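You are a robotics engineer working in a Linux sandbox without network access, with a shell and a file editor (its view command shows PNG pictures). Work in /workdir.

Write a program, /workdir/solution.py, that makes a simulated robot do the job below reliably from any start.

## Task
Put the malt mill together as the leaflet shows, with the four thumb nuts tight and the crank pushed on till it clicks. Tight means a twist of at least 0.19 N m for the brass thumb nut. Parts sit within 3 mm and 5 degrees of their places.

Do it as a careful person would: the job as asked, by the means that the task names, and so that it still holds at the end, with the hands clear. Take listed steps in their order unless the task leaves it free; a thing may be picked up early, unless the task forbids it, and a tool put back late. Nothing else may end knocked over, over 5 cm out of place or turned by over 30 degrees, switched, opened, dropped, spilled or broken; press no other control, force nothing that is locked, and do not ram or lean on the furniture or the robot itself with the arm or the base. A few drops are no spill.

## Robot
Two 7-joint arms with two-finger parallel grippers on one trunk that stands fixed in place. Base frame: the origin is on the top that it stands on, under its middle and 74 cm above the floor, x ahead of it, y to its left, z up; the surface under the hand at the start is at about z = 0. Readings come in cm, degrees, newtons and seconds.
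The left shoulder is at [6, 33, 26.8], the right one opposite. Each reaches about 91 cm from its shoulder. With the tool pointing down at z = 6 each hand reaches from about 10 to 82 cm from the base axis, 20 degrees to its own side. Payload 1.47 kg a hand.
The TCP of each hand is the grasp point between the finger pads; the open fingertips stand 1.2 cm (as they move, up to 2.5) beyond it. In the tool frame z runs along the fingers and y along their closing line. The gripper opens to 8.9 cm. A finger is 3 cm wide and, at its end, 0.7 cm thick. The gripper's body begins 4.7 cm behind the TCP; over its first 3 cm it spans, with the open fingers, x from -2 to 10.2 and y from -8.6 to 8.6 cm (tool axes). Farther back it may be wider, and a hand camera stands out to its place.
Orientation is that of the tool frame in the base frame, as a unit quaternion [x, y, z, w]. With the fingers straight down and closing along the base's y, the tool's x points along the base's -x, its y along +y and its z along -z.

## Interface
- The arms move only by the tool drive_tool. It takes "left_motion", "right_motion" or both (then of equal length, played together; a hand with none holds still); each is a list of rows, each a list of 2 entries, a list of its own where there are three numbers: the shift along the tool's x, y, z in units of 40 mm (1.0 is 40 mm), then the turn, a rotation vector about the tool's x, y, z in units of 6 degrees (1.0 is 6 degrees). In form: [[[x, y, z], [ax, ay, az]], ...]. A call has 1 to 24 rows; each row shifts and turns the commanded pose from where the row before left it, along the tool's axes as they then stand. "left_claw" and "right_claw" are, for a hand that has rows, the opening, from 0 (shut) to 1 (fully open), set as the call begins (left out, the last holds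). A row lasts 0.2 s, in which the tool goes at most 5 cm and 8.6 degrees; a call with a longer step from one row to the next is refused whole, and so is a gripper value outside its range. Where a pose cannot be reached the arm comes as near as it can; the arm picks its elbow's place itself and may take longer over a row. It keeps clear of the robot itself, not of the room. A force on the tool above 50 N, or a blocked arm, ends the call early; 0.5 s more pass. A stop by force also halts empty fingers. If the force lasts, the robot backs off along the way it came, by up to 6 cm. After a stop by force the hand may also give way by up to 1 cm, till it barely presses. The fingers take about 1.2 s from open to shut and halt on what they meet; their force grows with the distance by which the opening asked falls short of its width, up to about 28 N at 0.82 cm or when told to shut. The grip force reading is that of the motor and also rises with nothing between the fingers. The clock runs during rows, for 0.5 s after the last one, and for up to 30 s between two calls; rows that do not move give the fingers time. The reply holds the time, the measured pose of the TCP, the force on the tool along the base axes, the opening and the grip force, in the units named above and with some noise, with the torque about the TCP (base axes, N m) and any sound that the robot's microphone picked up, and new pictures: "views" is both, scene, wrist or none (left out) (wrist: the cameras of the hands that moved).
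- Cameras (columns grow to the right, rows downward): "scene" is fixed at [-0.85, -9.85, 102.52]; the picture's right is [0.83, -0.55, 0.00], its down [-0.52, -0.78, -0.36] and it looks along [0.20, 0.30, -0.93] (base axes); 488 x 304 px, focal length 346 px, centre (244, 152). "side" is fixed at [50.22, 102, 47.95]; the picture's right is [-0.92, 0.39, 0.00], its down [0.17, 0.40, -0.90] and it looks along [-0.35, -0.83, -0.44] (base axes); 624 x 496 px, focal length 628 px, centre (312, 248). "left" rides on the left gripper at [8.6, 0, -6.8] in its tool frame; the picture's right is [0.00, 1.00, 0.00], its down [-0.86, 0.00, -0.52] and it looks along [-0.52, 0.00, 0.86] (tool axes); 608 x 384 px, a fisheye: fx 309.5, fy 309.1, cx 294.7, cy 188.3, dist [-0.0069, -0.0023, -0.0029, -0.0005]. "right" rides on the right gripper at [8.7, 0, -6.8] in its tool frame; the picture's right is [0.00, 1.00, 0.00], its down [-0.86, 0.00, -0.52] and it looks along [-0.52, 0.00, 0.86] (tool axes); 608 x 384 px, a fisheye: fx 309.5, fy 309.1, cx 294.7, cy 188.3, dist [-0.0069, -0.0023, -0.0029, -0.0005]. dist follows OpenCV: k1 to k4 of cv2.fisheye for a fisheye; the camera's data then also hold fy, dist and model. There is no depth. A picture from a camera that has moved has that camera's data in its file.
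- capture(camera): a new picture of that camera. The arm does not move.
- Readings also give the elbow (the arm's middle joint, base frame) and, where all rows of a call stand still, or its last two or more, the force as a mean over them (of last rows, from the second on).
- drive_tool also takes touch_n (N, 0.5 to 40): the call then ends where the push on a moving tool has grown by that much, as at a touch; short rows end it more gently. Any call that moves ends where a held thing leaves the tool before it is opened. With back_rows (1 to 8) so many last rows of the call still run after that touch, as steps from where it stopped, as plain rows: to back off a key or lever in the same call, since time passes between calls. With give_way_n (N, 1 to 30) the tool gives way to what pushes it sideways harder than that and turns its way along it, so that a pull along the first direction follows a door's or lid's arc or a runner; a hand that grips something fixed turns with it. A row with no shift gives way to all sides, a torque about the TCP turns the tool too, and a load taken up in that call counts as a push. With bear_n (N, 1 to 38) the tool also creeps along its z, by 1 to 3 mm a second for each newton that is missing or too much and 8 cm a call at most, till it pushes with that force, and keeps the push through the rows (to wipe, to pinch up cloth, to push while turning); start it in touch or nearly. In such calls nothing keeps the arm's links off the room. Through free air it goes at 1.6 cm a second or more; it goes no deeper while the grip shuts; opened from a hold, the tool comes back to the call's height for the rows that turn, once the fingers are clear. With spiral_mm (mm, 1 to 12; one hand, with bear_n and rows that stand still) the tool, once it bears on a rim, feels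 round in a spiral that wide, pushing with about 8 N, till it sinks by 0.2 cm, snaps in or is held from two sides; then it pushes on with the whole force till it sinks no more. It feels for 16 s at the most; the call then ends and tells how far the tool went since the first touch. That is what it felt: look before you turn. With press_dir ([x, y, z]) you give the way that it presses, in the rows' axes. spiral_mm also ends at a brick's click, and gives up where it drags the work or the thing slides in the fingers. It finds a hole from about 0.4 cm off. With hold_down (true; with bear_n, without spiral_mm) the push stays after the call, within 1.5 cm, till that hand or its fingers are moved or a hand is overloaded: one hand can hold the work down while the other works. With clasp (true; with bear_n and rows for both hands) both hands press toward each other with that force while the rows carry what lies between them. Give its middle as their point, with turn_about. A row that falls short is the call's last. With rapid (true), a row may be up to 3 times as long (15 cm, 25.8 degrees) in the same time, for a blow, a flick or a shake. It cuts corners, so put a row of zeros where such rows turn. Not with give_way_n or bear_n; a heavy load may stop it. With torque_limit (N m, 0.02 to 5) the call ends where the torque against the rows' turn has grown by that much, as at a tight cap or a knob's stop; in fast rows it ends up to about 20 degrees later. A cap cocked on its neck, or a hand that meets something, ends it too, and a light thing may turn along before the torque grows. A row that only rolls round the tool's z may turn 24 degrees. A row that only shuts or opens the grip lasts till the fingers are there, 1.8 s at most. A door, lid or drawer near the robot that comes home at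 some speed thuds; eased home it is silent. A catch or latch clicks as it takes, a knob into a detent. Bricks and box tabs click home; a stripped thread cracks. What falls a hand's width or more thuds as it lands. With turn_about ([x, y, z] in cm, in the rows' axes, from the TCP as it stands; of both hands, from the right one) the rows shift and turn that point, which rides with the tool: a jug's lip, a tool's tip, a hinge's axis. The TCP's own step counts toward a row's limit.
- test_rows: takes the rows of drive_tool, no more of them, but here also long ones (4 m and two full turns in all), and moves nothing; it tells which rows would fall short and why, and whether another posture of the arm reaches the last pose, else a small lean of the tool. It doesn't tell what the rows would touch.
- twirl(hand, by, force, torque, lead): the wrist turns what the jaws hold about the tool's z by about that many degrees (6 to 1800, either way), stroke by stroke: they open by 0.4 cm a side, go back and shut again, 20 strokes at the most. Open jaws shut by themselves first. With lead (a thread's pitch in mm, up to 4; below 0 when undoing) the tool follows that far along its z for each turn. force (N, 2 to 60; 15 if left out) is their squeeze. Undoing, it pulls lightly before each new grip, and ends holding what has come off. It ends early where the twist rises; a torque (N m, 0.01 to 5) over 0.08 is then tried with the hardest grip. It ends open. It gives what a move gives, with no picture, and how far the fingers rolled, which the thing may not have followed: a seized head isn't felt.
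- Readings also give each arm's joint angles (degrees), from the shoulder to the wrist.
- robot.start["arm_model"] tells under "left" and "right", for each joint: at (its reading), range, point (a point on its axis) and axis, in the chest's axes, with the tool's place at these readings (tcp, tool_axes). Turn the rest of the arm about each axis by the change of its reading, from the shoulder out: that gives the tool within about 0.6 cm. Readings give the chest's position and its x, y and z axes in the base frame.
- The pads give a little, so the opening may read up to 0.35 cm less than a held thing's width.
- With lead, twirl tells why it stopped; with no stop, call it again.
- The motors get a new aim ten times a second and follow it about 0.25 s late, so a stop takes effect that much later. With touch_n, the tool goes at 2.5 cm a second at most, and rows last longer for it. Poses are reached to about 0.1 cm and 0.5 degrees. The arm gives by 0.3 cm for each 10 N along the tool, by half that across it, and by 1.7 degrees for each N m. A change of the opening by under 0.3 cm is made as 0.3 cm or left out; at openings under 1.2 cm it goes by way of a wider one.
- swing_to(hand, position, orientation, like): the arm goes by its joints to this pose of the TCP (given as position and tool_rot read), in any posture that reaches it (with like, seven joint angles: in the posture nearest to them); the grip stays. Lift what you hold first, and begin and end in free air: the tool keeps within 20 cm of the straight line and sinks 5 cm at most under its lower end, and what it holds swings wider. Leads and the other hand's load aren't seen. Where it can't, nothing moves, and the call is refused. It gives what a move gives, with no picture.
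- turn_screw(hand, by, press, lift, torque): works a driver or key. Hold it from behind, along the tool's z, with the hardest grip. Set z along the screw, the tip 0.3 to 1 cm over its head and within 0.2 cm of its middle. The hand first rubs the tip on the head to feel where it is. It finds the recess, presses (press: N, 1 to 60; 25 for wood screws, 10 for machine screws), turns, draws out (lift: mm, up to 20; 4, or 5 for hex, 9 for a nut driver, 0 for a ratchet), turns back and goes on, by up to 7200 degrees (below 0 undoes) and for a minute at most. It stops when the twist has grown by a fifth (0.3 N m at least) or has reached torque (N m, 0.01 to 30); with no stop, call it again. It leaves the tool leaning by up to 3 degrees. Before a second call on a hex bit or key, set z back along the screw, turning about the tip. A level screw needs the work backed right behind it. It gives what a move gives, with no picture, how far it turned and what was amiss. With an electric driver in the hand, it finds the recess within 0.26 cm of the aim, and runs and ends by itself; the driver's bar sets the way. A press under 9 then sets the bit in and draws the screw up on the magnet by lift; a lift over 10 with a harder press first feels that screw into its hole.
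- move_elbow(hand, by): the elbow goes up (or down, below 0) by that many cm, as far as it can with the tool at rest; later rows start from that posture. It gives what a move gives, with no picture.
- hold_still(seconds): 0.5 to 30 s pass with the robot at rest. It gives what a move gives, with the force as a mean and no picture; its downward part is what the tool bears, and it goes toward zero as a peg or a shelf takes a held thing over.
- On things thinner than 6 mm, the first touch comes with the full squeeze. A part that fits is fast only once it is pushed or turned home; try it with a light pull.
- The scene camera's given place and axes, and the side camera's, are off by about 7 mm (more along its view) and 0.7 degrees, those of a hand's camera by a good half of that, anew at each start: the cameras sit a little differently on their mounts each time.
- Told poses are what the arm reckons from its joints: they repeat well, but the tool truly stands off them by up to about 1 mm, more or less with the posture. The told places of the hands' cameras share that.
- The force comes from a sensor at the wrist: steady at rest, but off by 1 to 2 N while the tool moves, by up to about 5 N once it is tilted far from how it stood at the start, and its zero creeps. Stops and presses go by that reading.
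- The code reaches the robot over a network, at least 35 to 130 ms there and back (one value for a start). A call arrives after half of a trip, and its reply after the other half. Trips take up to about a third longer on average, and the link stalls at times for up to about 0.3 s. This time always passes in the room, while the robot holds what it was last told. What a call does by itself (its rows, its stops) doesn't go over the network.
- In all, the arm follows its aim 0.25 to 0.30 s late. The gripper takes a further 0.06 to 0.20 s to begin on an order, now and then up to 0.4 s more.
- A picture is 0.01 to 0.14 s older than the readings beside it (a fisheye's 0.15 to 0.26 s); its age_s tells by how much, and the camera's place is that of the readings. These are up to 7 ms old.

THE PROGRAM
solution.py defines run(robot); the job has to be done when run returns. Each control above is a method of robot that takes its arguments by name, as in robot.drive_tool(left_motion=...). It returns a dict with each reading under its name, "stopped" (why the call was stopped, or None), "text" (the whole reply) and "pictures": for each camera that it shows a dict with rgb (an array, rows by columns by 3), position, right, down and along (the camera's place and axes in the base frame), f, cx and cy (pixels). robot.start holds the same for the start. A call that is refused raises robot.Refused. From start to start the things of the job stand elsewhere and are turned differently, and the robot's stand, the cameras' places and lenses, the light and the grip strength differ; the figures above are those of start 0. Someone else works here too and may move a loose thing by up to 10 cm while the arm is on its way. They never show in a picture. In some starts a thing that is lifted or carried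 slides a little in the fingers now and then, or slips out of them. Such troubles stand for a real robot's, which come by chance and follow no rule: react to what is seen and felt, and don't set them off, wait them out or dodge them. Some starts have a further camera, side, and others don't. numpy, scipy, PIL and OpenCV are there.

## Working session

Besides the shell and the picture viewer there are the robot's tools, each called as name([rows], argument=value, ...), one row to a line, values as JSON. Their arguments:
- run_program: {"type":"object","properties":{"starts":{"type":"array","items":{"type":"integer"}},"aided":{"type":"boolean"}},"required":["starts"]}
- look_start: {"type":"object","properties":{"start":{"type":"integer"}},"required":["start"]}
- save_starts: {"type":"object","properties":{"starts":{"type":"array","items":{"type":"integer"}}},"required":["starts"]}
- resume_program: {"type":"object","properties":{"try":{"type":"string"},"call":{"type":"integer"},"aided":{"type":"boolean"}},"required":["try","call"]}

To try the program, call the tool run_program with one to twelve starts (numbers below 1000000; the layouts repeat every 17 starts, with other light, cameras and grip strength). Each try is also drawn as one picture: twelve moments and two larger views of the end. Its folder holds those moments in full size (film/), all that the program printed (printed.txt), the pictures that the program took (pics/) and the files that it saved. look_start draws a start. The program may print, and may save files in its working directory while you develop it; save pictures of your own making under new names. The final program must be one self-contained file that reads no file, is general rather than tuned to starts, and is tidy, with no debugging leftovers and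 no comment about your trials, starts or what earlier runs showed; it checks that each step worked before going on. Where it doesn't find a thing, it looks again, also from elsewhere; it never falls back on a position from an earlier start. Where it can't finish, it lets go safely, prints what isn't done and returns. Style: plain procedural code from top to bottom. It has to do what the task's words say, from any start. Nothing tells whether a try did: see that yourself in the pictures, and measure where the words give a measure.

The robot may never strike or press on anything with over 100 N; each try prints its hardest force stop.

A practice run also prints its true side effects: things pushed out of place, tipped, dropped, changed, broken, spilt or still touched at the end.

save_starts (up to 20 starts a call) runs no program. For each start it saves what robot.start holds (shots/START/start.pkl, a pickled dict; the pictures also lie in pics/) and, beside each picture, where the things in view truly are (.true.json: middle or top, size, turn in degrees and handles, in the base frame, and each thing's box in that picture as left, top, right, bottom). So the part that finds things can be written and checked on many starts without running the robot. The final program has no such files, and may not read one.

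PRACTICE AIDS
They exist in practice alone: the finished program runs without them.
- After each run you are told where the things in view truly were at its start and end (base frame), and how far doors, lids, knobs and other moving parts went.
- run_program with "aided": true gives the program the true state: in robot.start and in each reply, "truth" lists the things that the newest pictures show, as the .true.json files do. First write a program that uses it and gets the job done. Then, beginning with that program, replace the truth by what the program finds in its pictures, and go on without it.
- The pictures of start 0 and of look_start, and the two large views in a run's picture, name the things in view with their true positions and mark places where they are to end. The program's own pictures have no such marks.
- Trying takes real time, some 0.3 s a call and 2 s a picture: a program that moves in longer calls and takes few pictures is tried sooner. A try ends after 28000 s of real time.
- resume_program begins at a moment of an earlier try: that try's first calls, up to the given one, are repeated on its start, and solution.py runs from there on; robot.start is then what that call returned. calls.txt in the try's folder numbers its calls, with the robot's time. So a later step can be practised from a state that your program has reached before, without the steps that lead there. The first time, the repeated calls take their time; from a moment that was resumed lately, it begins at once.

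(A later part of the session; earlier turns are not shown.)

View /workdir/v/a.png

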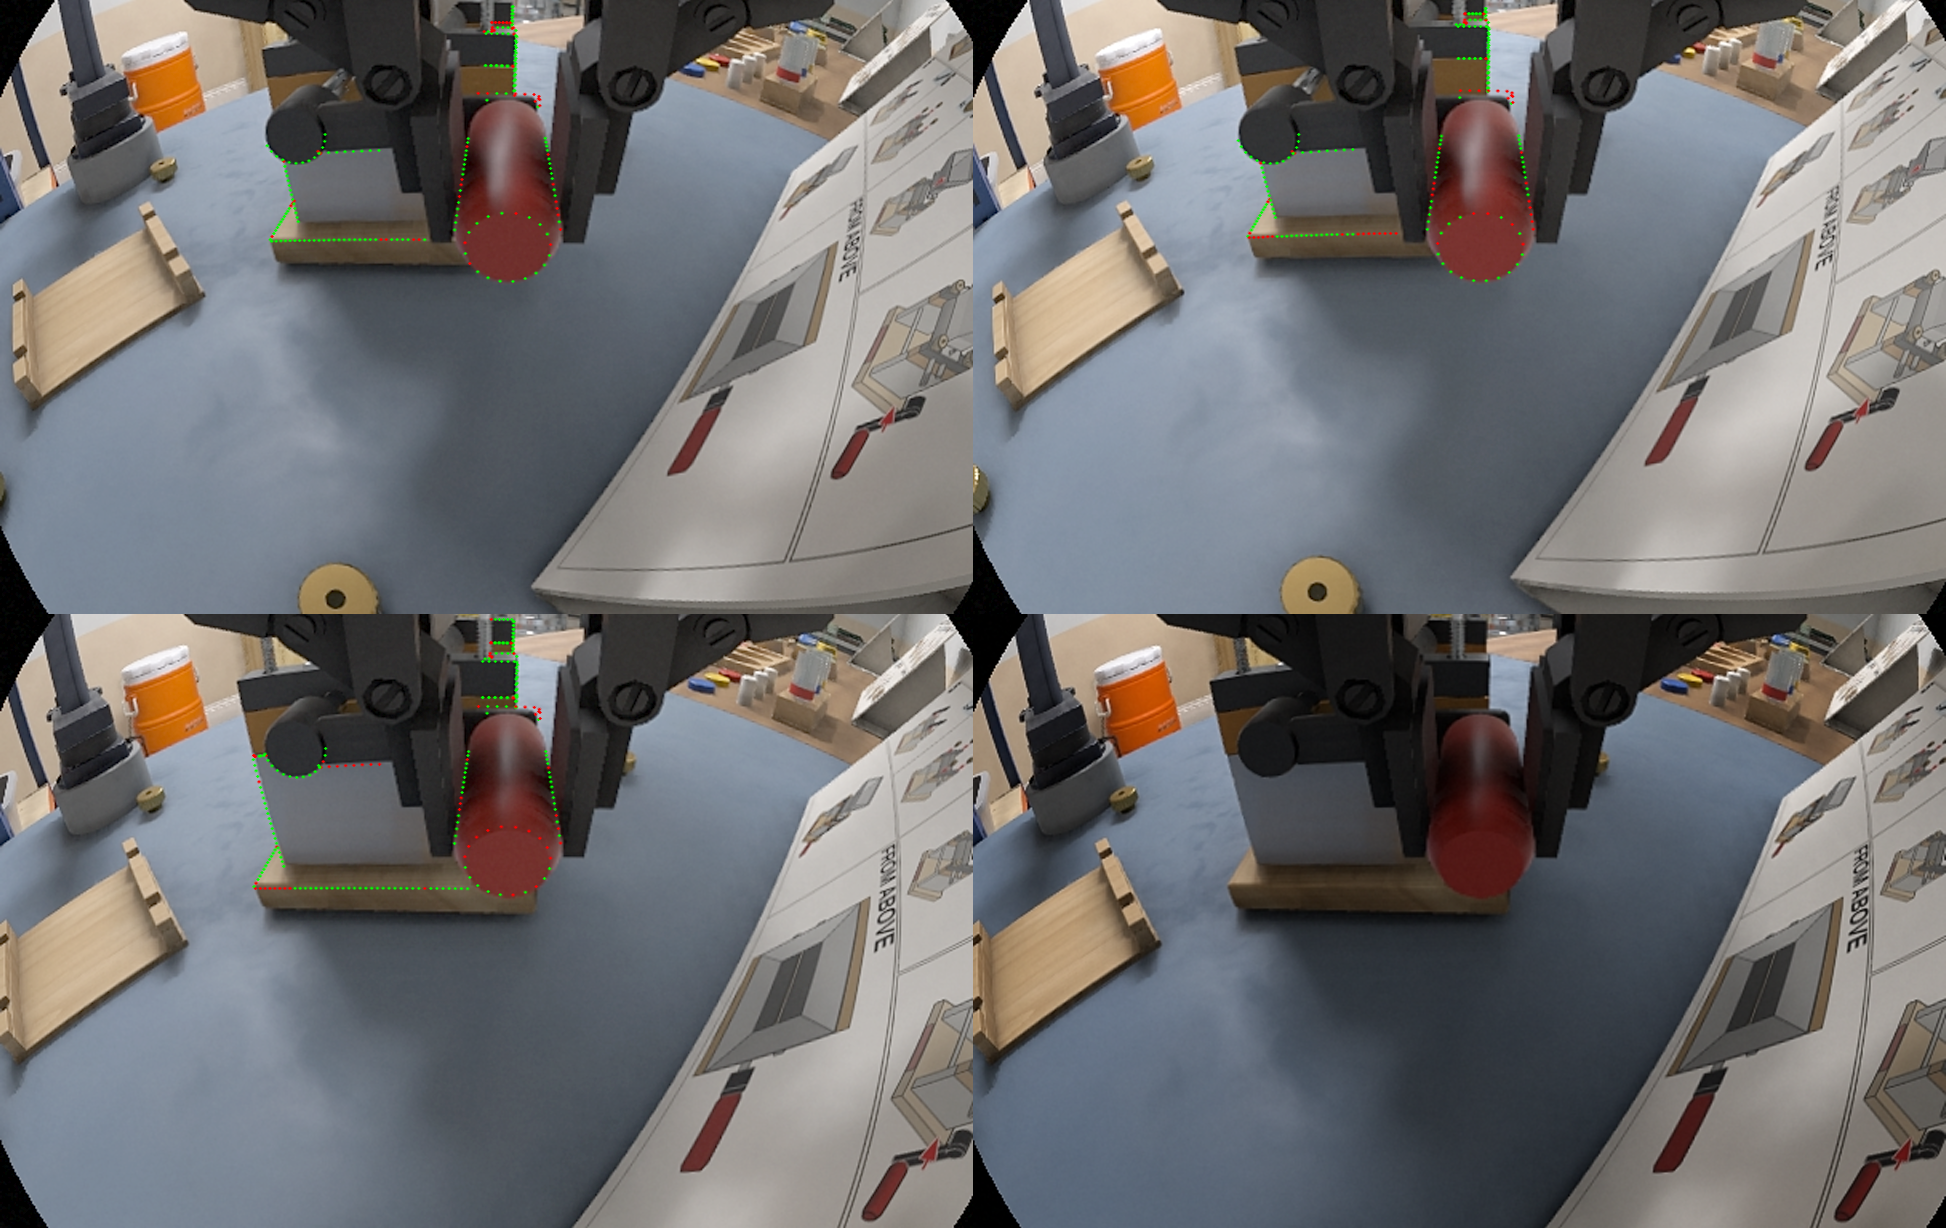

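```bash
cd /workdir; wc -l src/*.py dev/*.py; cat src/a_geometry.py src/b_parts.py
```

```text
   190 src/a_geometry.py
   102 src/b_parts.py
   124 src/c_arm.py
   232 src/d_motion.py
   148 src/e_sight.py
   207 src/f_find.py
   253 src/g_handle.py
    23 dev/ba.py
    47 dev/ba2.py
    61 dev/base0.py
    29 dev/cam.py
    35 dev/carve.py
    14 dev/d1.py
    21 dev/d2.py
    69 dev/dbg.py
    11 dev/f1.py
    36 dev/f2.py
    16 dev/fake.py
    14 dev/k0.py
    51 dev/kin.py
    25 dev/lay.py
    24 dev/lay2.py
    43 dev/lib.py
    18 dev/m1.py
    13 dev/m2.py
    25 dev/meas.py
    11 dev/mont.py
     9 dev/p1.py
    17 dev/p2.py
    24 dev/p3.py
    20 dev/p4.py
    20 dev/p5.py
     7 dev/q1.py
     9 dev/q2.py
    15 dev/q3.py
    18 dev/q4.py
     8 dev/q5.py
    28 dev/q6.py
    17 dev/q7.py
    24 dev/q8.py
     8 dev/q9.py
    12 dev/t1.py
    22 dev/t2.py
    10 dev/t3.py
    22 dev/t4.py
    15 dev/t5.py
    19 dev/t6.py
    13 dev/t7.py
    17 dev/t8.py
    11 dev/t9.py
    10 dev/tbl.py
     9 dev/up.py
    23 dev/x1.py
    18 dev/x2.py
    13 dev/x3.py
    32 dev/x4.py
    15 dev/x5.py
    27 dev/x6.py
    15 dev/x7.py
  2369 total
"""Assemble the malt mill. Lengths are in cm, angles in degrees, poses are 4 x 4 matrices."""
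import itertools

import cv2
import numpy as np
from scipy.spatial import ConvexHull
from scipy.spatial.transform import Rotation

HANDS = ('left', 'right')
OTHER = {'left': 'right', 'right': 'left'}


class Stuck(Exception):
    """A step that cannot be carried on with as it stands."""


# ---------------------------------------------------------------- poses

def rot(axis, angle):
    """Rotation matrices about the x, y or z axis (0, 1, 2), for one angle or an array of them."""
    angle = np.radians(np.asarray(angle, float))
    j, k = (axis + 1) % 3, (axis + 2) % 3
    R = np.zeros(angle.shape + (3, 3))
    R[..., axis, axis] = 1
    R[..., j, j] = R[..., k, k] = np.cos(angle)
    R[..., k, j] = np.sin(angle)
    R[..., j, k] = -R[..., k, j]
    return R


def pose(position=(0, 0, 0), R=np.eye(3)):
    T = np.eye(4)
    T[:3, :3], T[:3, 3] = R, position
    return T


def shift(x=0.0, y=0.0, z=0.0):
    return pose((x, y, z))


def turn(axis, angle):
    return pose(R=rot(axis, angle))


def twist(v):
    """The pose that shifts by v[:3] and turns by the rotation vector v[3:]."""
    return pose(v[:3], Rotation.from_rotvec(v[3:], degrees=True).as_matrix())


def untwist(T):
    return np.r_[T[:3, 3], Rotation.from_matrix(T[:3, :3]).as_rotvec(degrees=True)]


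def inv(T):
    return pose(-T[:3, :3].T @ T[:3, 3], T[:3, :3].T)


def carry(T, points):
    return np.asarray(points, float) @ T[:3, :3].T + T[:3, 3]


def norm(v):
    return np.linalg.norm(v, axis=-1)


def unit(v):
    return v / (norm(v)[..., None] + 1e-12)


def wrap(angle, period=360):
    return (angle + period / 2) % period - period / 2


def yaw_of(T):
    return np.degrees(np.arctan2(T[1, 0], T[0, 0]))


def apart(A, B):
    """The distance and the angle between two poses."""
    v = untwist(inv(A) @ B)
    return norm(v[:3]), norm(v[3:])


def between(A, B, share):
    return A @ twist(untwist(inv(A) @ B) * share)


DOWN = turn(1, 180)


# ---------------------------------------------------------------- convex solids and their edges
# A solid is ten planes (outward normal, offset); an edge sample is a point, a direction and a
# radius, which is not zero where the edge is the outline of a round rod.

def solid(planes):
    planes = np.array(planes, float)
    planes /= norm(planes[:, :3])[:, None]
    return np.concatenate([planes, planes])[:10]


def box(xs, ys, zs):
    return solid([[*(sign * np.eye(3)[axis]), sign * span[sign > 0]]
                  for axis, span in enumerate((xs, ys, zs)) for sign in (-1, 1)])


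def hull(points):
    faces = np.unique(ConvexHull(points).equations.round(4) + 0.0, axis=0) * (1, 1, 1, -1)
    return solid([*faces, *box(*zip(np.min(points, 0), np.max(points, 0)))])


def cross_axes(direction):
    u = unit(np.cross(direction, np.eye(3)[np.argmin(abs(direction))]))
    return u, np.cross(direction, u)


def rod(a, b, radius):
    a, b = np.array(a, float), np.array(b, float)
    along = unit(b - a)
    u, v = cross_axes(along)
    sides = [u * np.cos(t) + v * np.sin(t) for t in np.arange(8) * np.pi / 4]
    return solid([[*-along, -along @ a], [*along, along @ b]] + [[*n, n @ a + 0.96 * radius] for n in sides])


def moved(T, solids):
    normals = solids[..., :3] @ T[:3, :3].T
    return np.concatenate([normals, (solids[..., 3] + normals @ T[:3, 3])[..., None]], -1)


def distance_to(solids, points):
    """For every point and solid, a lower bound of the distance; negative inside."""
    flat = np.asarray(points, np.float32).reshape(-1, 3)
    planes = solids.astype(np.float32)
    result = flat @ planes[:, 0, :3].T - planes[:, 0, 3]
    for k in range(1, 10):
        np.maximum(result, flat @ planes[:, k, :3].T - planes[:, k, 3], out=result)
    return result.reshape(np.shape(points)[:-1] + (len(solids),))


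def hidden(solids, eye, points, slack=0.06):
    """Which points have a solid between them and the eye."""
    rays = (points - eye).astype(np.float32)
    enter, leave = np.zeros((len(rays), len(solids)), np.float32), np.ones((len(rays), len(solids)), np.float32)
    for planes in solids.astype(np.float32).transpose(1, 0, 2):
        rate = rays @ planes[:, :3].T + 1e-12
        share = (planes[:, 3] - slack - planes[:, :3] @ eye.astype(np.float32)) / rate
        np.maximum(enter, share, out=enter, where=rate < 0)
        np.minimum(leave, share, out=leave, where=rate > 0)
    return (enter < leave).any(1)


def line(a, b, radius=0.0, step=0.3):
    a, b = np.array(a, float), np.array(b, float)
    count = max(1, int(norm(b - a) / step))
    points = a + np.outer((np.arange(count) + 0.5) / count, b - a)
    return np.c_[points, np.tile([*unit(b - a), radius], (count, 1))]


def barrel(a, b, radius, step=0.3):
    return np.concatenate([line(a, b, radius, step), line(a, b, -radius, step)])


def ring(centre, axis, radius, count=16):
    u, v = cross_axes(np.eye(3)[axis])
    t = (np.arange(count)[:, None] + 0.5) * 2 * np.pi / count
    return np.c_[centre + radius * (u * np.cos(t) + v * np.sin(t)), v * np.cos(t) - u * np.sin(t), np.zeros(count)]


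def rectangle(xs, ys, z, step=0.3):
    corners = [(xs[0], ys[0], z), (xs[1], ys[0], z), (xs[1], ys[1], z), (xs[0], ys[1], z)]
    return np.concatenate([line(corners[k - 1], corners[k], step=step) for k in range(4)])


def box_edges(xs, ys, zs, step=0.3):
    return np.concatenate([rectangle(xs, ys, z, step) for z in zs]
                          + [line((x, y, zs[0]), (x, y, zs[1]), step=step) for x in xs for y in ys])


def moved_edges(T, edges):
    return np.c_[carry(T, edges[:, :3]), edges[:, 3:6] @ T[:3, :3].T, edges[:, 6]]


def balls_along(a, b, radius):
    count = int(norm(np.subtract(b, a)) / radius) + 2
    return np.c_[np.linspace(a, b, count), np.full(count, radius)]


def both(half, middle=0.0):
    return middle - half, middle + half


# ---------------------------------------------------------------- the parts
# Each part is described in its own frame: z is up when it lies on the mat as delivered. The mill's
# x runs along the rollers towards the crank and its label faces -y.

PLATE_X, STUD_Y, SEAT_Y = 6.0, 4.8, 1.6
BASE_TOP, PLATE_TOP, BLOCK_TOP, BAR_TOP, STUD_TOP = 2.0, 8.8, 11.0, 12.6, 14.6
SHAFT_END, CRANK_THROW = 11.2, 7.4
SIDES = (-1, 1)


def shape(solids, edges, balls, rest=0.0):
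    """Solids for sight lines and clearance, visible edges, covering balls, and the origin's height on the mat."""
    return {'solids': np.array(solids), 'edges': np.concatenate(edges), 'balls': np.concatenate(balls), 'rest': rest}


def frame_shape():
    slabs = [(both(8.5), both(7.5), (0, BASE_TOP))] + [(both(0.8, s * PLATE_X), both(6.2), (BASE_TOP, PLATE_TOP)) for s in SIDES]
    rods = ([((sx * PLATE_X, sy * STUD_Y, PLATE_TOP), (sx * PLATE_X, sy * STUD_Y, STUD_TOP), 0.3) for sx in SIDES for sy in SIDES]
            + [((-5.2, s * 5.4, 7.1), (5.2, s * 5.4, 7.1), 0.4) for s in SIDES])
    return shape([box(*slab) for slab in slabs] + [rod(*r) for r in rods],
                 [rectangle(xs, ys, zs[1]) for xs, ys, zs in slabs]
                 + [line((x, y, zs[0]), (x, y, zs[1])) for xs, ys, zs in slabs[1:] for x in xs for y in ys],
                 [balls_along((-7.6, y, 1), (7.6, y, 1), 1.05) for y in (-6.6, -2.2, 2.2, 6.6)]
                 + [balls_along((s * 7.6, -6.6, 1), (s * 7.6, 6.6, 1), 1.05) for s in SIDES]
                 + [balls_along((s * PLATE_X, -5, z), (s * PLATE_X, 5, z), 1.6) for s in SIDES for z in (5, 8, 13)])


def beam_edges(height, notched):
    """The edges of a bearing block or bar; its two seats are cut into the face at the height given."""
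    spans = [(-6.2, -SEAT_Y - 0.53), (0.53 - SEAT_Y, SEAT_Y - 0.53), (SEAT_Y + 0.53, 6.2)]
    return ([rectangle(both(0.8), span, notched, 0.25) for span in spans] + [rectangle(both(0.8), both(6.2), height - notched, 0.25)]
            + [line((sx * 0.8, sy * 6.2, 0), (sx * 0.8, sy * 6.2, height), step=0.25) for sx in SIDES for sy in SIDES]
            + [ring((0, s * STUD_Y, height), 2, 0.36, 12) for s in SIDES])


def roller_shape(end):
    return shape([rod((-5, 0, 0), (5, 0, 0), 1.5), rod((-8.8, 0, 0), (end, 0, 0), 0.4)],
                 [barrel((-5, 0, 0), (5, 0, 0), 1.5), barrel((-8.7, 0, 0), (-5, 0, 0), 0.4), barrel((5, 0, 0), (end - 0.1, 0, 0), 0.4)]
                 + [ring((5 * s, 0, 0), 0, 1.5, 24) for s in SIDES] + [ring((x, 0, 0), 0, 0.36, 10) for x in (-8.8, end)],
                 [balls_along((-3.8, 0, 0), (3.8, 0, 0), 1.55), balls_along((-8.4, 0, 0), (end - 0.4, 0, 0), 0.45)], rest=1.5)


def cradle_shape():
    rails = [(both(0.5, s * 5.9), span, (0.4, 2.3)) for s in SIDES for span in ((-6, -4.1), (-2.9, 2.9), (4.1, 6))]
    return shape([box(both(6.4), both(6), (0, 0.4))] + [box(*rail) for rail in rails],
                 [rectangle(both(6.4), both(6), 0.4)] + [rectangle(xs, ys, 2.3) for xs, ys, _ in rails], [np.zeros((0, 4))])


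def hopper_shape():
    levels = [(5.0, 2.6, 0.0), (5.0, 2.6, 2.6), (8.5, 6.4, 8.4), (8.5, 6.4, 10.0)]
    corners = [(-1, -1), (1, -1), (1, 1), (-1, 1)]
    walls = [hull([(sx * (x - inset), sy * (y - inset), z) for x, y, z in levels[k:k + 2] for sx, sy in (corners[c - 1], corners[c])
                   for inset in (0, 0.2)]) for k in range(3) for c in range(4)]
    creases = [line(*[(sx * x, sy * y, z) for x, y, z in levels[k:k + 2]], step=0.4) for k in range(3) for sx, sy in corners]
    outlines = [rectangle(both(x), both(y), z, 0.4) for x, y, z in levels[1:] + [(4.85, 2.45, 2.6), (8.35, 6.25, 8.4), (8.33, 6.24, 10.0)]]
    tabs = [(both(1, s * PLATE_X), both(2.6)) for s in SIDES]
    return shape(walls + [box(*tab, (0, 0.25)) for tab in tabs],
                 creases + outlines + [rectangle(*tab, 0.25) for tab in tabs] + [ring((s * PLATE_X, 0, 0.25), 2, 0.4, 12) for s in SIDES],
                 [balls_along((-6, y, 1), (6, y, 1), 1.05) for y in (-1.6, 0, 1.6)]
                 + [balls_along(*[(sx * x, sy * y, z) for sx, sy in (corners[c - 1], corners[c])], 1.3)
                    for x, y, z in ((4.8, 2.5, 4), (6.1, 3.9, 6.2), (7.4, 5.3, 8.8)) for c in range(4)])


def crank_shape():
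    """The origin is the mouth of the bore; x runs out along the handle and y along the arm."""
    hub, grip, arm = ((0, 0, 0), (2.4, 0, 0), 1.2), ((3.2, CRANK_THROW, 0), (8.6, CRANK_THROW, 0), 1.2), ((1.6, 2.3), (0.7, 8.45), both(0.9))
    return shape([rod(*hub), rod((2.3, CRANK_THROW, 0), (9.2, CRANK_THROW, 0), 1.2), box(*arm)],
                 [barrel(*hub, step=0.2), barrel(*grip), box_edges(*arm), ring((0, 0, 0), 0, 1.2, 28), ring((2.4, 0, 0), 0, 1.2, 28),
                  ring((9.2, CRANK_THROW, 0), 0, 0.92, 20)],
                 [[(1.2, 0, 0, 1.4)], balls_along((2, 1, 0), (2, 7.6, 0), 0.95), balls_along((3.3, CRANK_THROW, 0), (8.2, CRANK_THROW, 0), 1.25)],
                 rest=1.2)


def leaflet_shape():
    """The origin is the middle of the sheet's lower edge; it leans back along x."""
    sheet = [(0, -21, 0), (0, 21, 0), (13.2, 21, 26.5), (13.2, -21, 26.5)]
    return shape([hull(sheet + [(19.3, -21, 0), (19.3, 21, 0)])], [line(sheet[k - 1], sheet[k], step=0.7) for k in range(4)], [np.zeros((0, 4))])


SHAPES = {
    'frame': frame_shape(),
    'block': shape([box(both(0.8), both(6.2), (0, 2.2))], beam_edges(2.2, 2.2), [balls_along((0, -5.3, 1.1), (0, 5.3, 1.1), 1.15)]),
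    'bar': shape([box(both(0.8), both(6.2), (0, 1.6)), rod((0, 0, 1.6), (0, 0, 2.8), 0.25)], beam_edges(1.6, 0.0),
                 [balls_along((0, -5.4, 0.9), (0, 5.4, 0.9), 0.95)]),
    'idler': roller_shape(8.8),
    'drive': roller_shape(SHAFT_END),
    'nut': shape([rod((0, 0, 0.55), (0, 0, 1.7), 1.27), rod((0, 0, 0), (0, 0, 0.55), 0.8)],
                 [ring((0, 0, 1.68), 2, 1.26, 32), ring((0, 0, 1.7), 2, 0.31, 12), ring((0, 0, 0.6), 2, 1.28, 24),
                  barrel((0, 0, 0.65), (0, 0, 1.6), 1.29, 0.2)], [[(0, 0, 1.2, 1.25)]]),
    'hopper': hopper_shape(),
    'crank': crank_shape(),
    'cradle': cradle_shape(),
    'leaflet': leaflet_shape(),
}

# The walls, the shelf, the camera mast and the feet of the two arms.
ROOM = np.array([box((-99, 99), (-99, -52), (0, 200)), box((64, 99), (-99, 199), (0, 200)), box((-99, -9), (-99, -5), (0, 200)),
                 rod((0, 0, 0), (0, 0, 4.3), 4.8), rod((0, 0, 4), (0, 0, 8.5), 3.9), box((-11, 6.2), both(2.6), (8, 10.8)),
                 rod((0, 0, 10), (-27, -2, 108), 1.9)]
                + [rod((6, y, 0), (6, y, 1.1), 6.5) for y in (-33, 33)] + [box((-4.5, 2), both(2.5, y), (0, 6)) for y in (-33, 33)])
```

```bash
cd /workdir; cat src/c_arm.py src/d_motion.py
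```

```text
# ---------------------------------------------------------------- the arms

SHOULDER = {'left': np.array([6, 33, 26.8]), 'right': np.array([6, -33, 26.8])}
JOINT_SIGN = {'left': np.array([-1.0, 1, -1, 1, -1, 1, -1]), 'right': np.ones(7)}
JOINT_OFFSET = np.array([[0, 0, 0], [0, 0, 0], [0, 0, 0], [5.25, 0, 29.3], [-7.75, 0, 34.25], [0, 0, 0], [-7.6, 0, 0]])
JOINT_LOW = np.array([-175.0, -116, -175, -3, -175, -95, -175])
JOINT_HIGH = np.array([175.0, 118, 175, 181, 175, 178, 175])
TOOL_LENGTH = 24.68
FULL_GAP = 8.88
PARK = {'left': np.array([-135.0, -10, 60, 105, 8, 85, 0]), 'right': np.array([15.0, -15, 0, 115, 0, 80, 0])}

# Balls that cover the right arm (the left one is its mirror image): link, x, y, z, radius.
ARM_BALLS = np.array(
    [[0, 0, 0, z, 4.9] for z in (-24, -20.5, -17, -13.5, -10, -6)]
    + [[0, 0, -0.5, 0, 5.4], [1, 0, 3.5, 0, 5.2], [1, 0, 7.5, 0, 5.5], [1, 0, 7.5, 5.5, 5.2], [1, 0, 7.5, 11, 5.4],
       [1, 0, 3.5, 11, 5], [1, 0, 0, 11, 5], [1, 0, 0, 16, 4.8], [2, 0.5, 0, 21, 4.8], [2, 3, 0, 26, 4.8],
       [2, 5.25, 0.5, 29.3, 5], [3, 0, -4, 0, 4.8], [3, 0, -7, 0, 5], [3, -4, -7, 4.5, 4.6], [3, -7.75, -7, 9, 5],
       [3, -7.75, -3, 9, 4.6], [3, -7.75, 0, 9, 4.8], [3, -7.75, 0, 14, 4.6], [3, -7.75, 0, 19, 4.4],
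       [4, 0, -3, -12, 3.8], [4, 0, -6.5, -7, 3.5], [4, 0, -6, 0, 4.4], [5, 0, -2, 0, 4], [5, 0, 2.5, 0, 4.4],
       [5, -4, 1, 0, 4.2], [5, -7.6, 0, -1, 4.6], [5, -7.6, 0, 3.5, 4.2]])
TRUNK = slice(0, 14)
WRIST = slice(25, None)


def forward(hand, q):
    """The origins and axes of the seven links and of the tool, for one posture or many."""
    q = np.asarray(q, float) * JOINT_SIGN[hand]
    R = np.broadcast_to(np.eye(3), q.shape[:-1] + (3, 3))
    p = np.broadcast_to(SHOULDER[hand], q.shape[:-1] + (3,))
    origins, axes = [], []
    for joint in range(7):
        p = p + R @ JOINT_OFFSET[joint]
        R = R @ rot(2 - joint % 2, q[..., joint])
        origins.append(p)
        axes.append(R)
    return np.stack(origins + [p + R[..., 2] * TOOL_LENGTH], -2), np.stack(axes + [R @ rot(2, 180)], -3)


def tool_at(hand, q):
    origins, axes = forward(hand, q)
    return pose(origins[7], axes[7])


def joint_room(q):
    return np.minimum(q - JOINT_LOW, JOINT_HIGH - q).min(-1)


def inverse(hand, T):
    """Postures with an unflipped wrist that reach a tool pose, in closed form for a sweep of wrist rolls."""
    q7 = np.arange(-165.0, 166, 2)
    R6 = T[:3, :3] @ rot(2, 180 - q7)
    wrist = T[:3, 3] - R6 @ (JOINT_OFFSET[6] + (0, 0, TOOL_LENGTH)) - SHOULDER[hand]
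    upper, fore = JOINT_OFFSET[3], JOINT_OFFSET[4]
    cosine = (norm(wrist) ** 2 - upper @ upper - fore @ fore) / (2 * norm(upper) * norm(fore))
    q4 = np.degrees(np.arctan2(upper[0], upper[2]) - np.arctan2(fore[0], fore[2]) + np.arccos(cosine.clip(-1, 1)))
    in_4, in_6 = rot(1, -q4) @ upper + fore, np.einsum('nji,nj->ni', R6, wrist)
    sine = -in_6[:, 1] / in_4[:, 0]
    real = (abs(cosine) < 0.97) & (abs(sine) < 1)
    q7, R6, q4, in_4, in_6, sine = [np.concatenate([v[real]] * 2) for v in (q7, R6, q4, in_4, in_6, sine)]
    q5 = np.arcsin(sine)
    q5[real.sum():] = np.pi - q5[real.sum():]
    q6 = np.degrees(np.arctan2(in_4[:, 0] * np.cos(q5), in_4[:, 2]) - np.arctan2(in_6[:, 0], in_6[:, 2]))
    q5 = np.degrees(q5)
    R3 = R6 @ rot(1, -q6) @ rot(2, -q5) @ rot(1, -q4)
    shoulder = np.degrees([np.arctan2(R3[:, 1, 2], R3[:, 0, 2]), np.arccos(R3[:, 2, 2].clip(-1, 1)),
                           np.arctan2(R3[:, 2, 1], -R3[:, 2, 0])])
    Q = np.stack([*shoulder, q4, q5, q6, q7], -1)
    Q = wrap(np.concatenate([Q, Q * (1, -1, 1, 1, 1, 1, 1) + (180, 0, 180, 0, 0, 0, 0)]) * JOINT_SIGN[hand])
    return Q[(joint_room(Q) > 6) & (abs(Q[:, 4]) < 100) & (Q[:, 5] > -20)]


def follow(hand, q, goal):
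    """The postures that the arm passes through on a straight move, or None if it cannot make it."""
    start = tool_at(hand, q)
    length, angle = apart(start, goal)
    count = int(max(length, angle / 4)) + 1
    path = [np.array(q, float)]
    for share in np.arange(1, count + 1) / count:
        aim, q = between(start, goal, share), path[-1]
        for _ in range(2):
            origins, axes = forward(hand, q)
            spin = axes[np.arange(7), :, 2 - np.arange(7) % 2] * JOINT_SIGN[hand][:, None]
            J = np.c_[np.cross(spin, origins[7] - origins[:7]) / 100, spin].T
            error = np.r_[(aim[:3, 3] - origins[7]) / 100, Rotation.from_matrix(aim[:3, :3] @ axes[7].T).as_rotvec()]
            q = q + np.degrees(J.T @ np.linalg.solve(J @ J.T + 1e-5 * np.eye(6), error))
        if joint_room(q) < min(3, joint_room(path[0])) or abs(q - path[-1]).max() > 12:
            return None
        path.append(q)
    return np.array(path) if apart(tool_at(hand, path[-1]), goal)[0] < 0.2 else None


def fingertip(gap):
    """How far the fingertips stand beyond the TCP."""
    return np.sqrt(5.5 ** 2 - (gap / 2 - 0.9) ** 2) - 3.0


def gripper_balls(gap):
    """Balls (x, y, z, radius) that cover the gripper, in the tool frame."""
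    g, tip = gap / 2, fingertip(gap)
    finger = ([[x, g + 0.35, tip - 0.35, 0.35] for x in (-1.2, -0.4, 0.4, 1.2)]
              + [[x, g + 0.62, tip - back, 0.62] for x in (-0.9, 0, 0.9) for back in (1.6, 2.6, 3.6)]
              + [[x, g + 0.9, tip - 4.7, 1.0] for x in (-0.6, 0.6)]
              + [[0, g + 2.5, tip - 5.9, 0.9], [0, g + 3.9, tip - 7.1, 0.9]])
    flank = [[-1.1, 4.2, -5.8, 1.2], [1.9, 4.2, -5.8, 1.2], [0.3, 2.8, -7.3, 2.8], [0.3, 2.8, -10, 3], [0, 1.8, -13, 3.7],
             [-4.3, 1.2, -10.2, 2.3], [0, 3.9, -16.5, 1.3]]
    side = np.array(finger + flank)
    return np.concatenate([side, side * (1, -1, 1, 1),
                           [[0.3, 0, -7.3, 2.8], [0, 0, -17, 4.0], [8.9, 0, -8.4, 2.1], [5.5, 0, -11.2, 1.2]]])


def robot_balls(hand, Q, tool_balls):
    """The centres (posture, ball, xyz) and the radii of the balls of an arm and its tool."""
    origins, axes = forward(hand, np.atleast_2d(Q))
    link = np.r_[ARM_BALLS[:, 0].astype(int), np.full(len(tool_balls), 7)]
    balls = np.concatenate([ARM_BALLS[:, 1:] * (1, JOINT_SIGN[hand][0], 1, 1), tool_balls])
    return origins[:, link] + np.einsum('nbij,bj->nbi', axes[:, link], balls[:, :3]), balls[:, 3]


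def ball_gap(a, radii_a, b, radii_b):
    """The least gap between two sets of balls, for each posture."""
    square = (a * a).sum(-1)[..., None] + (b * b).sum(-1)[..., None, :] - 2 * a @ np.swapaxes(b, -1, -2)
    return (np.sqrt(np.maximum(square, 0)) - radii_a[:, None] - radii_b).min((-1, -2))


# ---------------------------------------------------------------- readings and free space

def call(job, control, **arguments):
    """Use one of the robot's controls and keep its readings."""
    reply = getattr(job['robot'], control)(**arguments)
    if 'left_position' in reply:
        job['now'] = reply
    return reply


def tool(job, hand):
    now = job['now']
    return pose(now[hand + '_position'], Rotation.from_quat(now[hand + '_tool_rot']).as_matrix())


def joints(job, hand):
    return np.array(job['now'][hand + '_joint angles'])


def gap_of(job, hand):
    return job['now'][hand + '_finger_gap']


def force_on(job, hand):
    return np.array(job['now'][hand + '_contact_force'])


def pose_of(part):
    return part['on']['pose'] @ part['seat'] if part.get('on') else part['pose']


def solids_of(part):
    return moved(pose_of(part), SHAPES[part['kind']]['solids'])


def obstacles(job, but=()):
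    """The solids of the room and of all parts that lie in a known place."""
    return np.concatenate([job['room']] + [solids_of(part) for part in job['parts']
                                           if not part.get('hand') and not part.get('lost') and not any(part is other for other in but)])


def held_by(job, hand):
    return next((part for part in job['parts'] if part.get('hand') == hand), None)


def load_balls(kind, in_hand):
    balls = SHAPES[kind]['balls']
    return np.c_[carry(in_hand, balls[:, :3]), balls[:, 3]]


def tool_balls(job, hand):
    """The balls of a gripper as it stands and of what it holds."""
    balls, part = gripper_balls(gap_of(job, hand)), held_by(job, hand)
    return np.concatenate([balls, load_balls(part['kind'], part['in hand'])]) if part else balls


def room_around(solids, centres, radii):
    """The least distance of balls from the solids and the table, for each posture."""
    distance = np.minimum(distance_to(solids, centres).min(-1), centres[..., 2] + 0.3)
    return (distance - radii).min(-1)


def arm_room(job, hand, Q, balls, other_q=None):
    """How far an arm's links keep from the room, and the arm with its tool from the robot's own guard zone."""
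    other = OTHER[hand]
    centres, radii = robot_balls(hand, Q, balls)
    others, other_radii = robot_balls(other, joints(job, other) if other_q is None else other_q, tool_balls(job, other))
    links = slice(6, len(ARM_BALLS))
    return np.min([room_around(obstacles(job), centres[:, links], radii[links]),
                   ball_gap(centres[:, 6:], radii[6:], others, other_radii) - 1.3,
                   ball_gap(centres[:, WRIST], radii[WRIST], centres[:, TRUNK], radii[TRUNK]) - 1.3], 0)


def awkwardness(hand, Q):
    """A cost that prefers a high elbow, a straight wrist and joints far from their limits."""
    origins, _ = forward(hand, Q)
    return (0.5 * (56 - origins[:, 3, 2]) + 0.03 * abs(Q[:, 4]) + 0.05 * np.maximum(abs(Q[:, 2]) - 80, 0)
            + 0.4 * np.maximum(25 - joint_room(Q), 0) + 0.3 * np.maximum(50 - Q[:, 3], 0) + 0.2 * np.maximum(15 - abs(Q[:, 5]), 0))


def best_posture(job, hand, poses, balls, other_q=None, need=1.0):
    """The posture at the first pose from which the arm passes best through the others, and its cost."""
    Q = inverse(hand, poses[0])
    if not len(Q):
        return None, np.inf
    room = arm_room(job, hand, Q, balls, other_q)
    cost = awkwardness(hand, Q) + 0.015 * abs(Q - joints(job, hand)).sum(1) + 2 * np.maximum(4 - room, 0)
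    cost[room < need] = np.inf
    for _ in range(6):
        k = np.argmin(cost)
        if np.isinf(cost[k]):
            break
        path = Q[k][None]
        for goal in poses[1:]:
            leg = follow(hand, path[-1], goal)
            if leg is None:
                break
            path = np.concatenate([path, leg[1:]])
        else:
            least = arm_room(job, hand, path, balls, other_q).min()
            if least >= need:
                return Q[k], cost[k] + awkwardness(hand, path[-1:])[0] + 2 * max(4 - least, 0)
        cost[abs(Q - Q[k]).max(1) < 25] = np.inf
    return None, np.inf


# ---------------------------------------------------------------- moving

def find_path(job, hand, goal):
    """Postures between which the arm can swing to the goal without touching anything."""
    start, balls, solids = joints(job, hand), tool_balls(job, hand), obstacles(job)
    ends = np.array([start, goal])

    def rooms(Q):
        centres, radii = robot_balls(hand, Q, balls)
        return np.array([room_around(solids, centres[:, len(ARM_BALLS):], radii[len(ARM_BALLS):]), arm_room(job, hand, Q, balls)])

    at_ends = rooms(ends)
    at_ends = at_ends - 0.25 * abs(at_ends) - 0.05

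    def free(a, b):
        Q = np.linspace(a, b, int(abs(b - a).max() / 2) + 2)
        need = (at_ends[:, None] + 0.05 * norm(Q[:, None] - ends)).min(-1).clip(None, 3.0)
        return all((rooms(Q[some]) >= need[:, some]).all() for some in (slice(1, None, 6), slice(None)))

    if free(start, goal):
        return [goal]
    for rise in (6, 12, 20):
        lifted = [follow(hand, q, shift(z=rise) @ tool_at(hand, q)) for q in ends]
        a, b = [q if path is None else path[-1] for q, path in zip(ends, lifted)]
        for path in ([start, a, goal], [start, b, goal], [start, a, b, goal]):
            if all(free(*leg) for leg in zip(path, path[1:])):
                return path[1:]
    trees, random = [[[start]], [[goal]]], np.random.default_rng(0)
    for attempt in range(1500):
        sample = start + (goal - start) * random.random(7) + random.normal(0, 15 + attempt / 15, 7)
        if joint_room(sample) < 10 or tool_at(hand, sample)[2, 2] > -0.4:
            continue
        grown = []
        for tree in trees:
            branch = min(tree, key=lambda path: norm(path[-1] - sample))
            for q in (sample, branch[-1] + 25 * unit(sample - branch[-1])):
                if joint_room(q) > 5 and free(branch[-1], q):
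                    tree.append(branch + [q])
                    grown += [tree[-1]] if q is sample else []
                    break
        if len(grown) == 2:
            rest, path = grown[0] + grown[1][-2::-1], []
            while len(rest) > 1:
                rest = rest[next(k for k in range(len(rest) - 1, 0, -1) if k == 1 or free(rest[0], rest[k])):]
                path.append(rest[0])
            return path
    raise Stuck(f'no free way for the {hand} arm')


def swing(job, hand, start, goal):
    """Go straight through joint space. Where the robot will not do that in one swing, go in halves, and glide the shortest."""
    track = forward(hand, np.linspace(start, goal, 12))[0][:, 7]
    bulge, sag = norm(track - np.linspace(track[0], track[-1], 12)).max(), track[[0, -1], 2].min() - track[:, 2].min()
    T = tool_at(hand, goal)
    if bulge < 12 and sag < 1.5:
        try:
            return not call(job, 'swing_to', hand=hand, position=T[:3, 3].tolist(), like=goal.tolist(),
                            orientation=Rotation.from_matrix(T[:3, :3]).as_quat().tolist())['stopped']
        except job['robot'].Refused:
            if abs(goal - start).max() < 20:
                return follow(hand, joints(job, hand), T) is not None and glide(job, hand, T)
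    return swing(job, hand, start, (start + goal) / 2) and swing(job, hand, (start + goal) / 2, goal)


def travel(job, hand, goal):
    for q in find_path(job, hand, goal):
        if not swing(job, hand, joints(job, hand), q):
            raise Stuck(f'the {hand} arm was stopped on its way')


def motion(hand, rows):
    """Rows of (shift in cm, turn in degrees) along the tool's axes, as the robot takes them."""
    return {hand + '_motion': [[(v[:3] / 4).tolist(), (v[3:] / 6).tolist()] for v in rows]}


def drive(job, hand, rows, **options):
    return call(job, 'drive_tool', **motion(hand, rows), **options)


def rows_to(job, hand, goal, step):
    start = tool(job, hand)
    length, angle = apart(start, goal)
    count = int(max(length / step, angle / 6)) + 1
    poses = [between(start, goal, k / count) for k in range(count + 1)]
    return [untwist(inv(a) @ b) for a, b in zip(poses, poses[1:])]


def can_reach(job, hand, goal):
    return 'fall short' not in call(job, 'test_rows', **motion(hand, rows_to(job, hand, goal, 2.0)[:24]))['text']


def glide(job, hand, goal, step=2.0, **options):
    """Move the tool along a straight line; tells whether it got there without being stopped."""
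    rows = rows_to(job, hand, goal, step)
    for k in range(0, len(rows), 24):
        reply = drive(job, hand, rows[k:k + 24], **options)
        if reply['stopped'] or 'out of reach' in reply['text']:
            return False
    return True


def set_gap(job, hand, gap):
    drive(job, hand, [np.zeros(6)], **{hand + '_claw': float(np.clip(gap / FULL_GAP, 0, 1))})
    return gap_of(job, hand)


def park(job, hand):
    if abs(joints(job, hand) - PARK[hand]).max() > 12:
        travel(job, hand, PARK[hand])


def tool_room(solids, poses, balls):
    """The least distance of a tool from the solids and the table at these poses."""
    return room_around(solids, np.array([carry(T, balls[:, :3]) for T in poses]), balls[:, 3]).min()


def go_to_any(job, hand, choices):
    """Swing the tool to the handiest of several (pose, penalty) choices in free air."""
    balls, solids = tool_balls(job, hand), obstacles(job)
    reachable = [(*best_posture(job, hand, [T], balls), penalty) for T, penalty in choices if tool_room(solids, [T], balls) > 2]
    reachable = [choice for choice in reachable if choice[0] is not None]
    if not reachable:
        raise Stuck(f'out of reach of the {hand} arm')
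    travel(job, hand, min(reachable, key=lambda choice: choice[1] + choice[2])[0])
```

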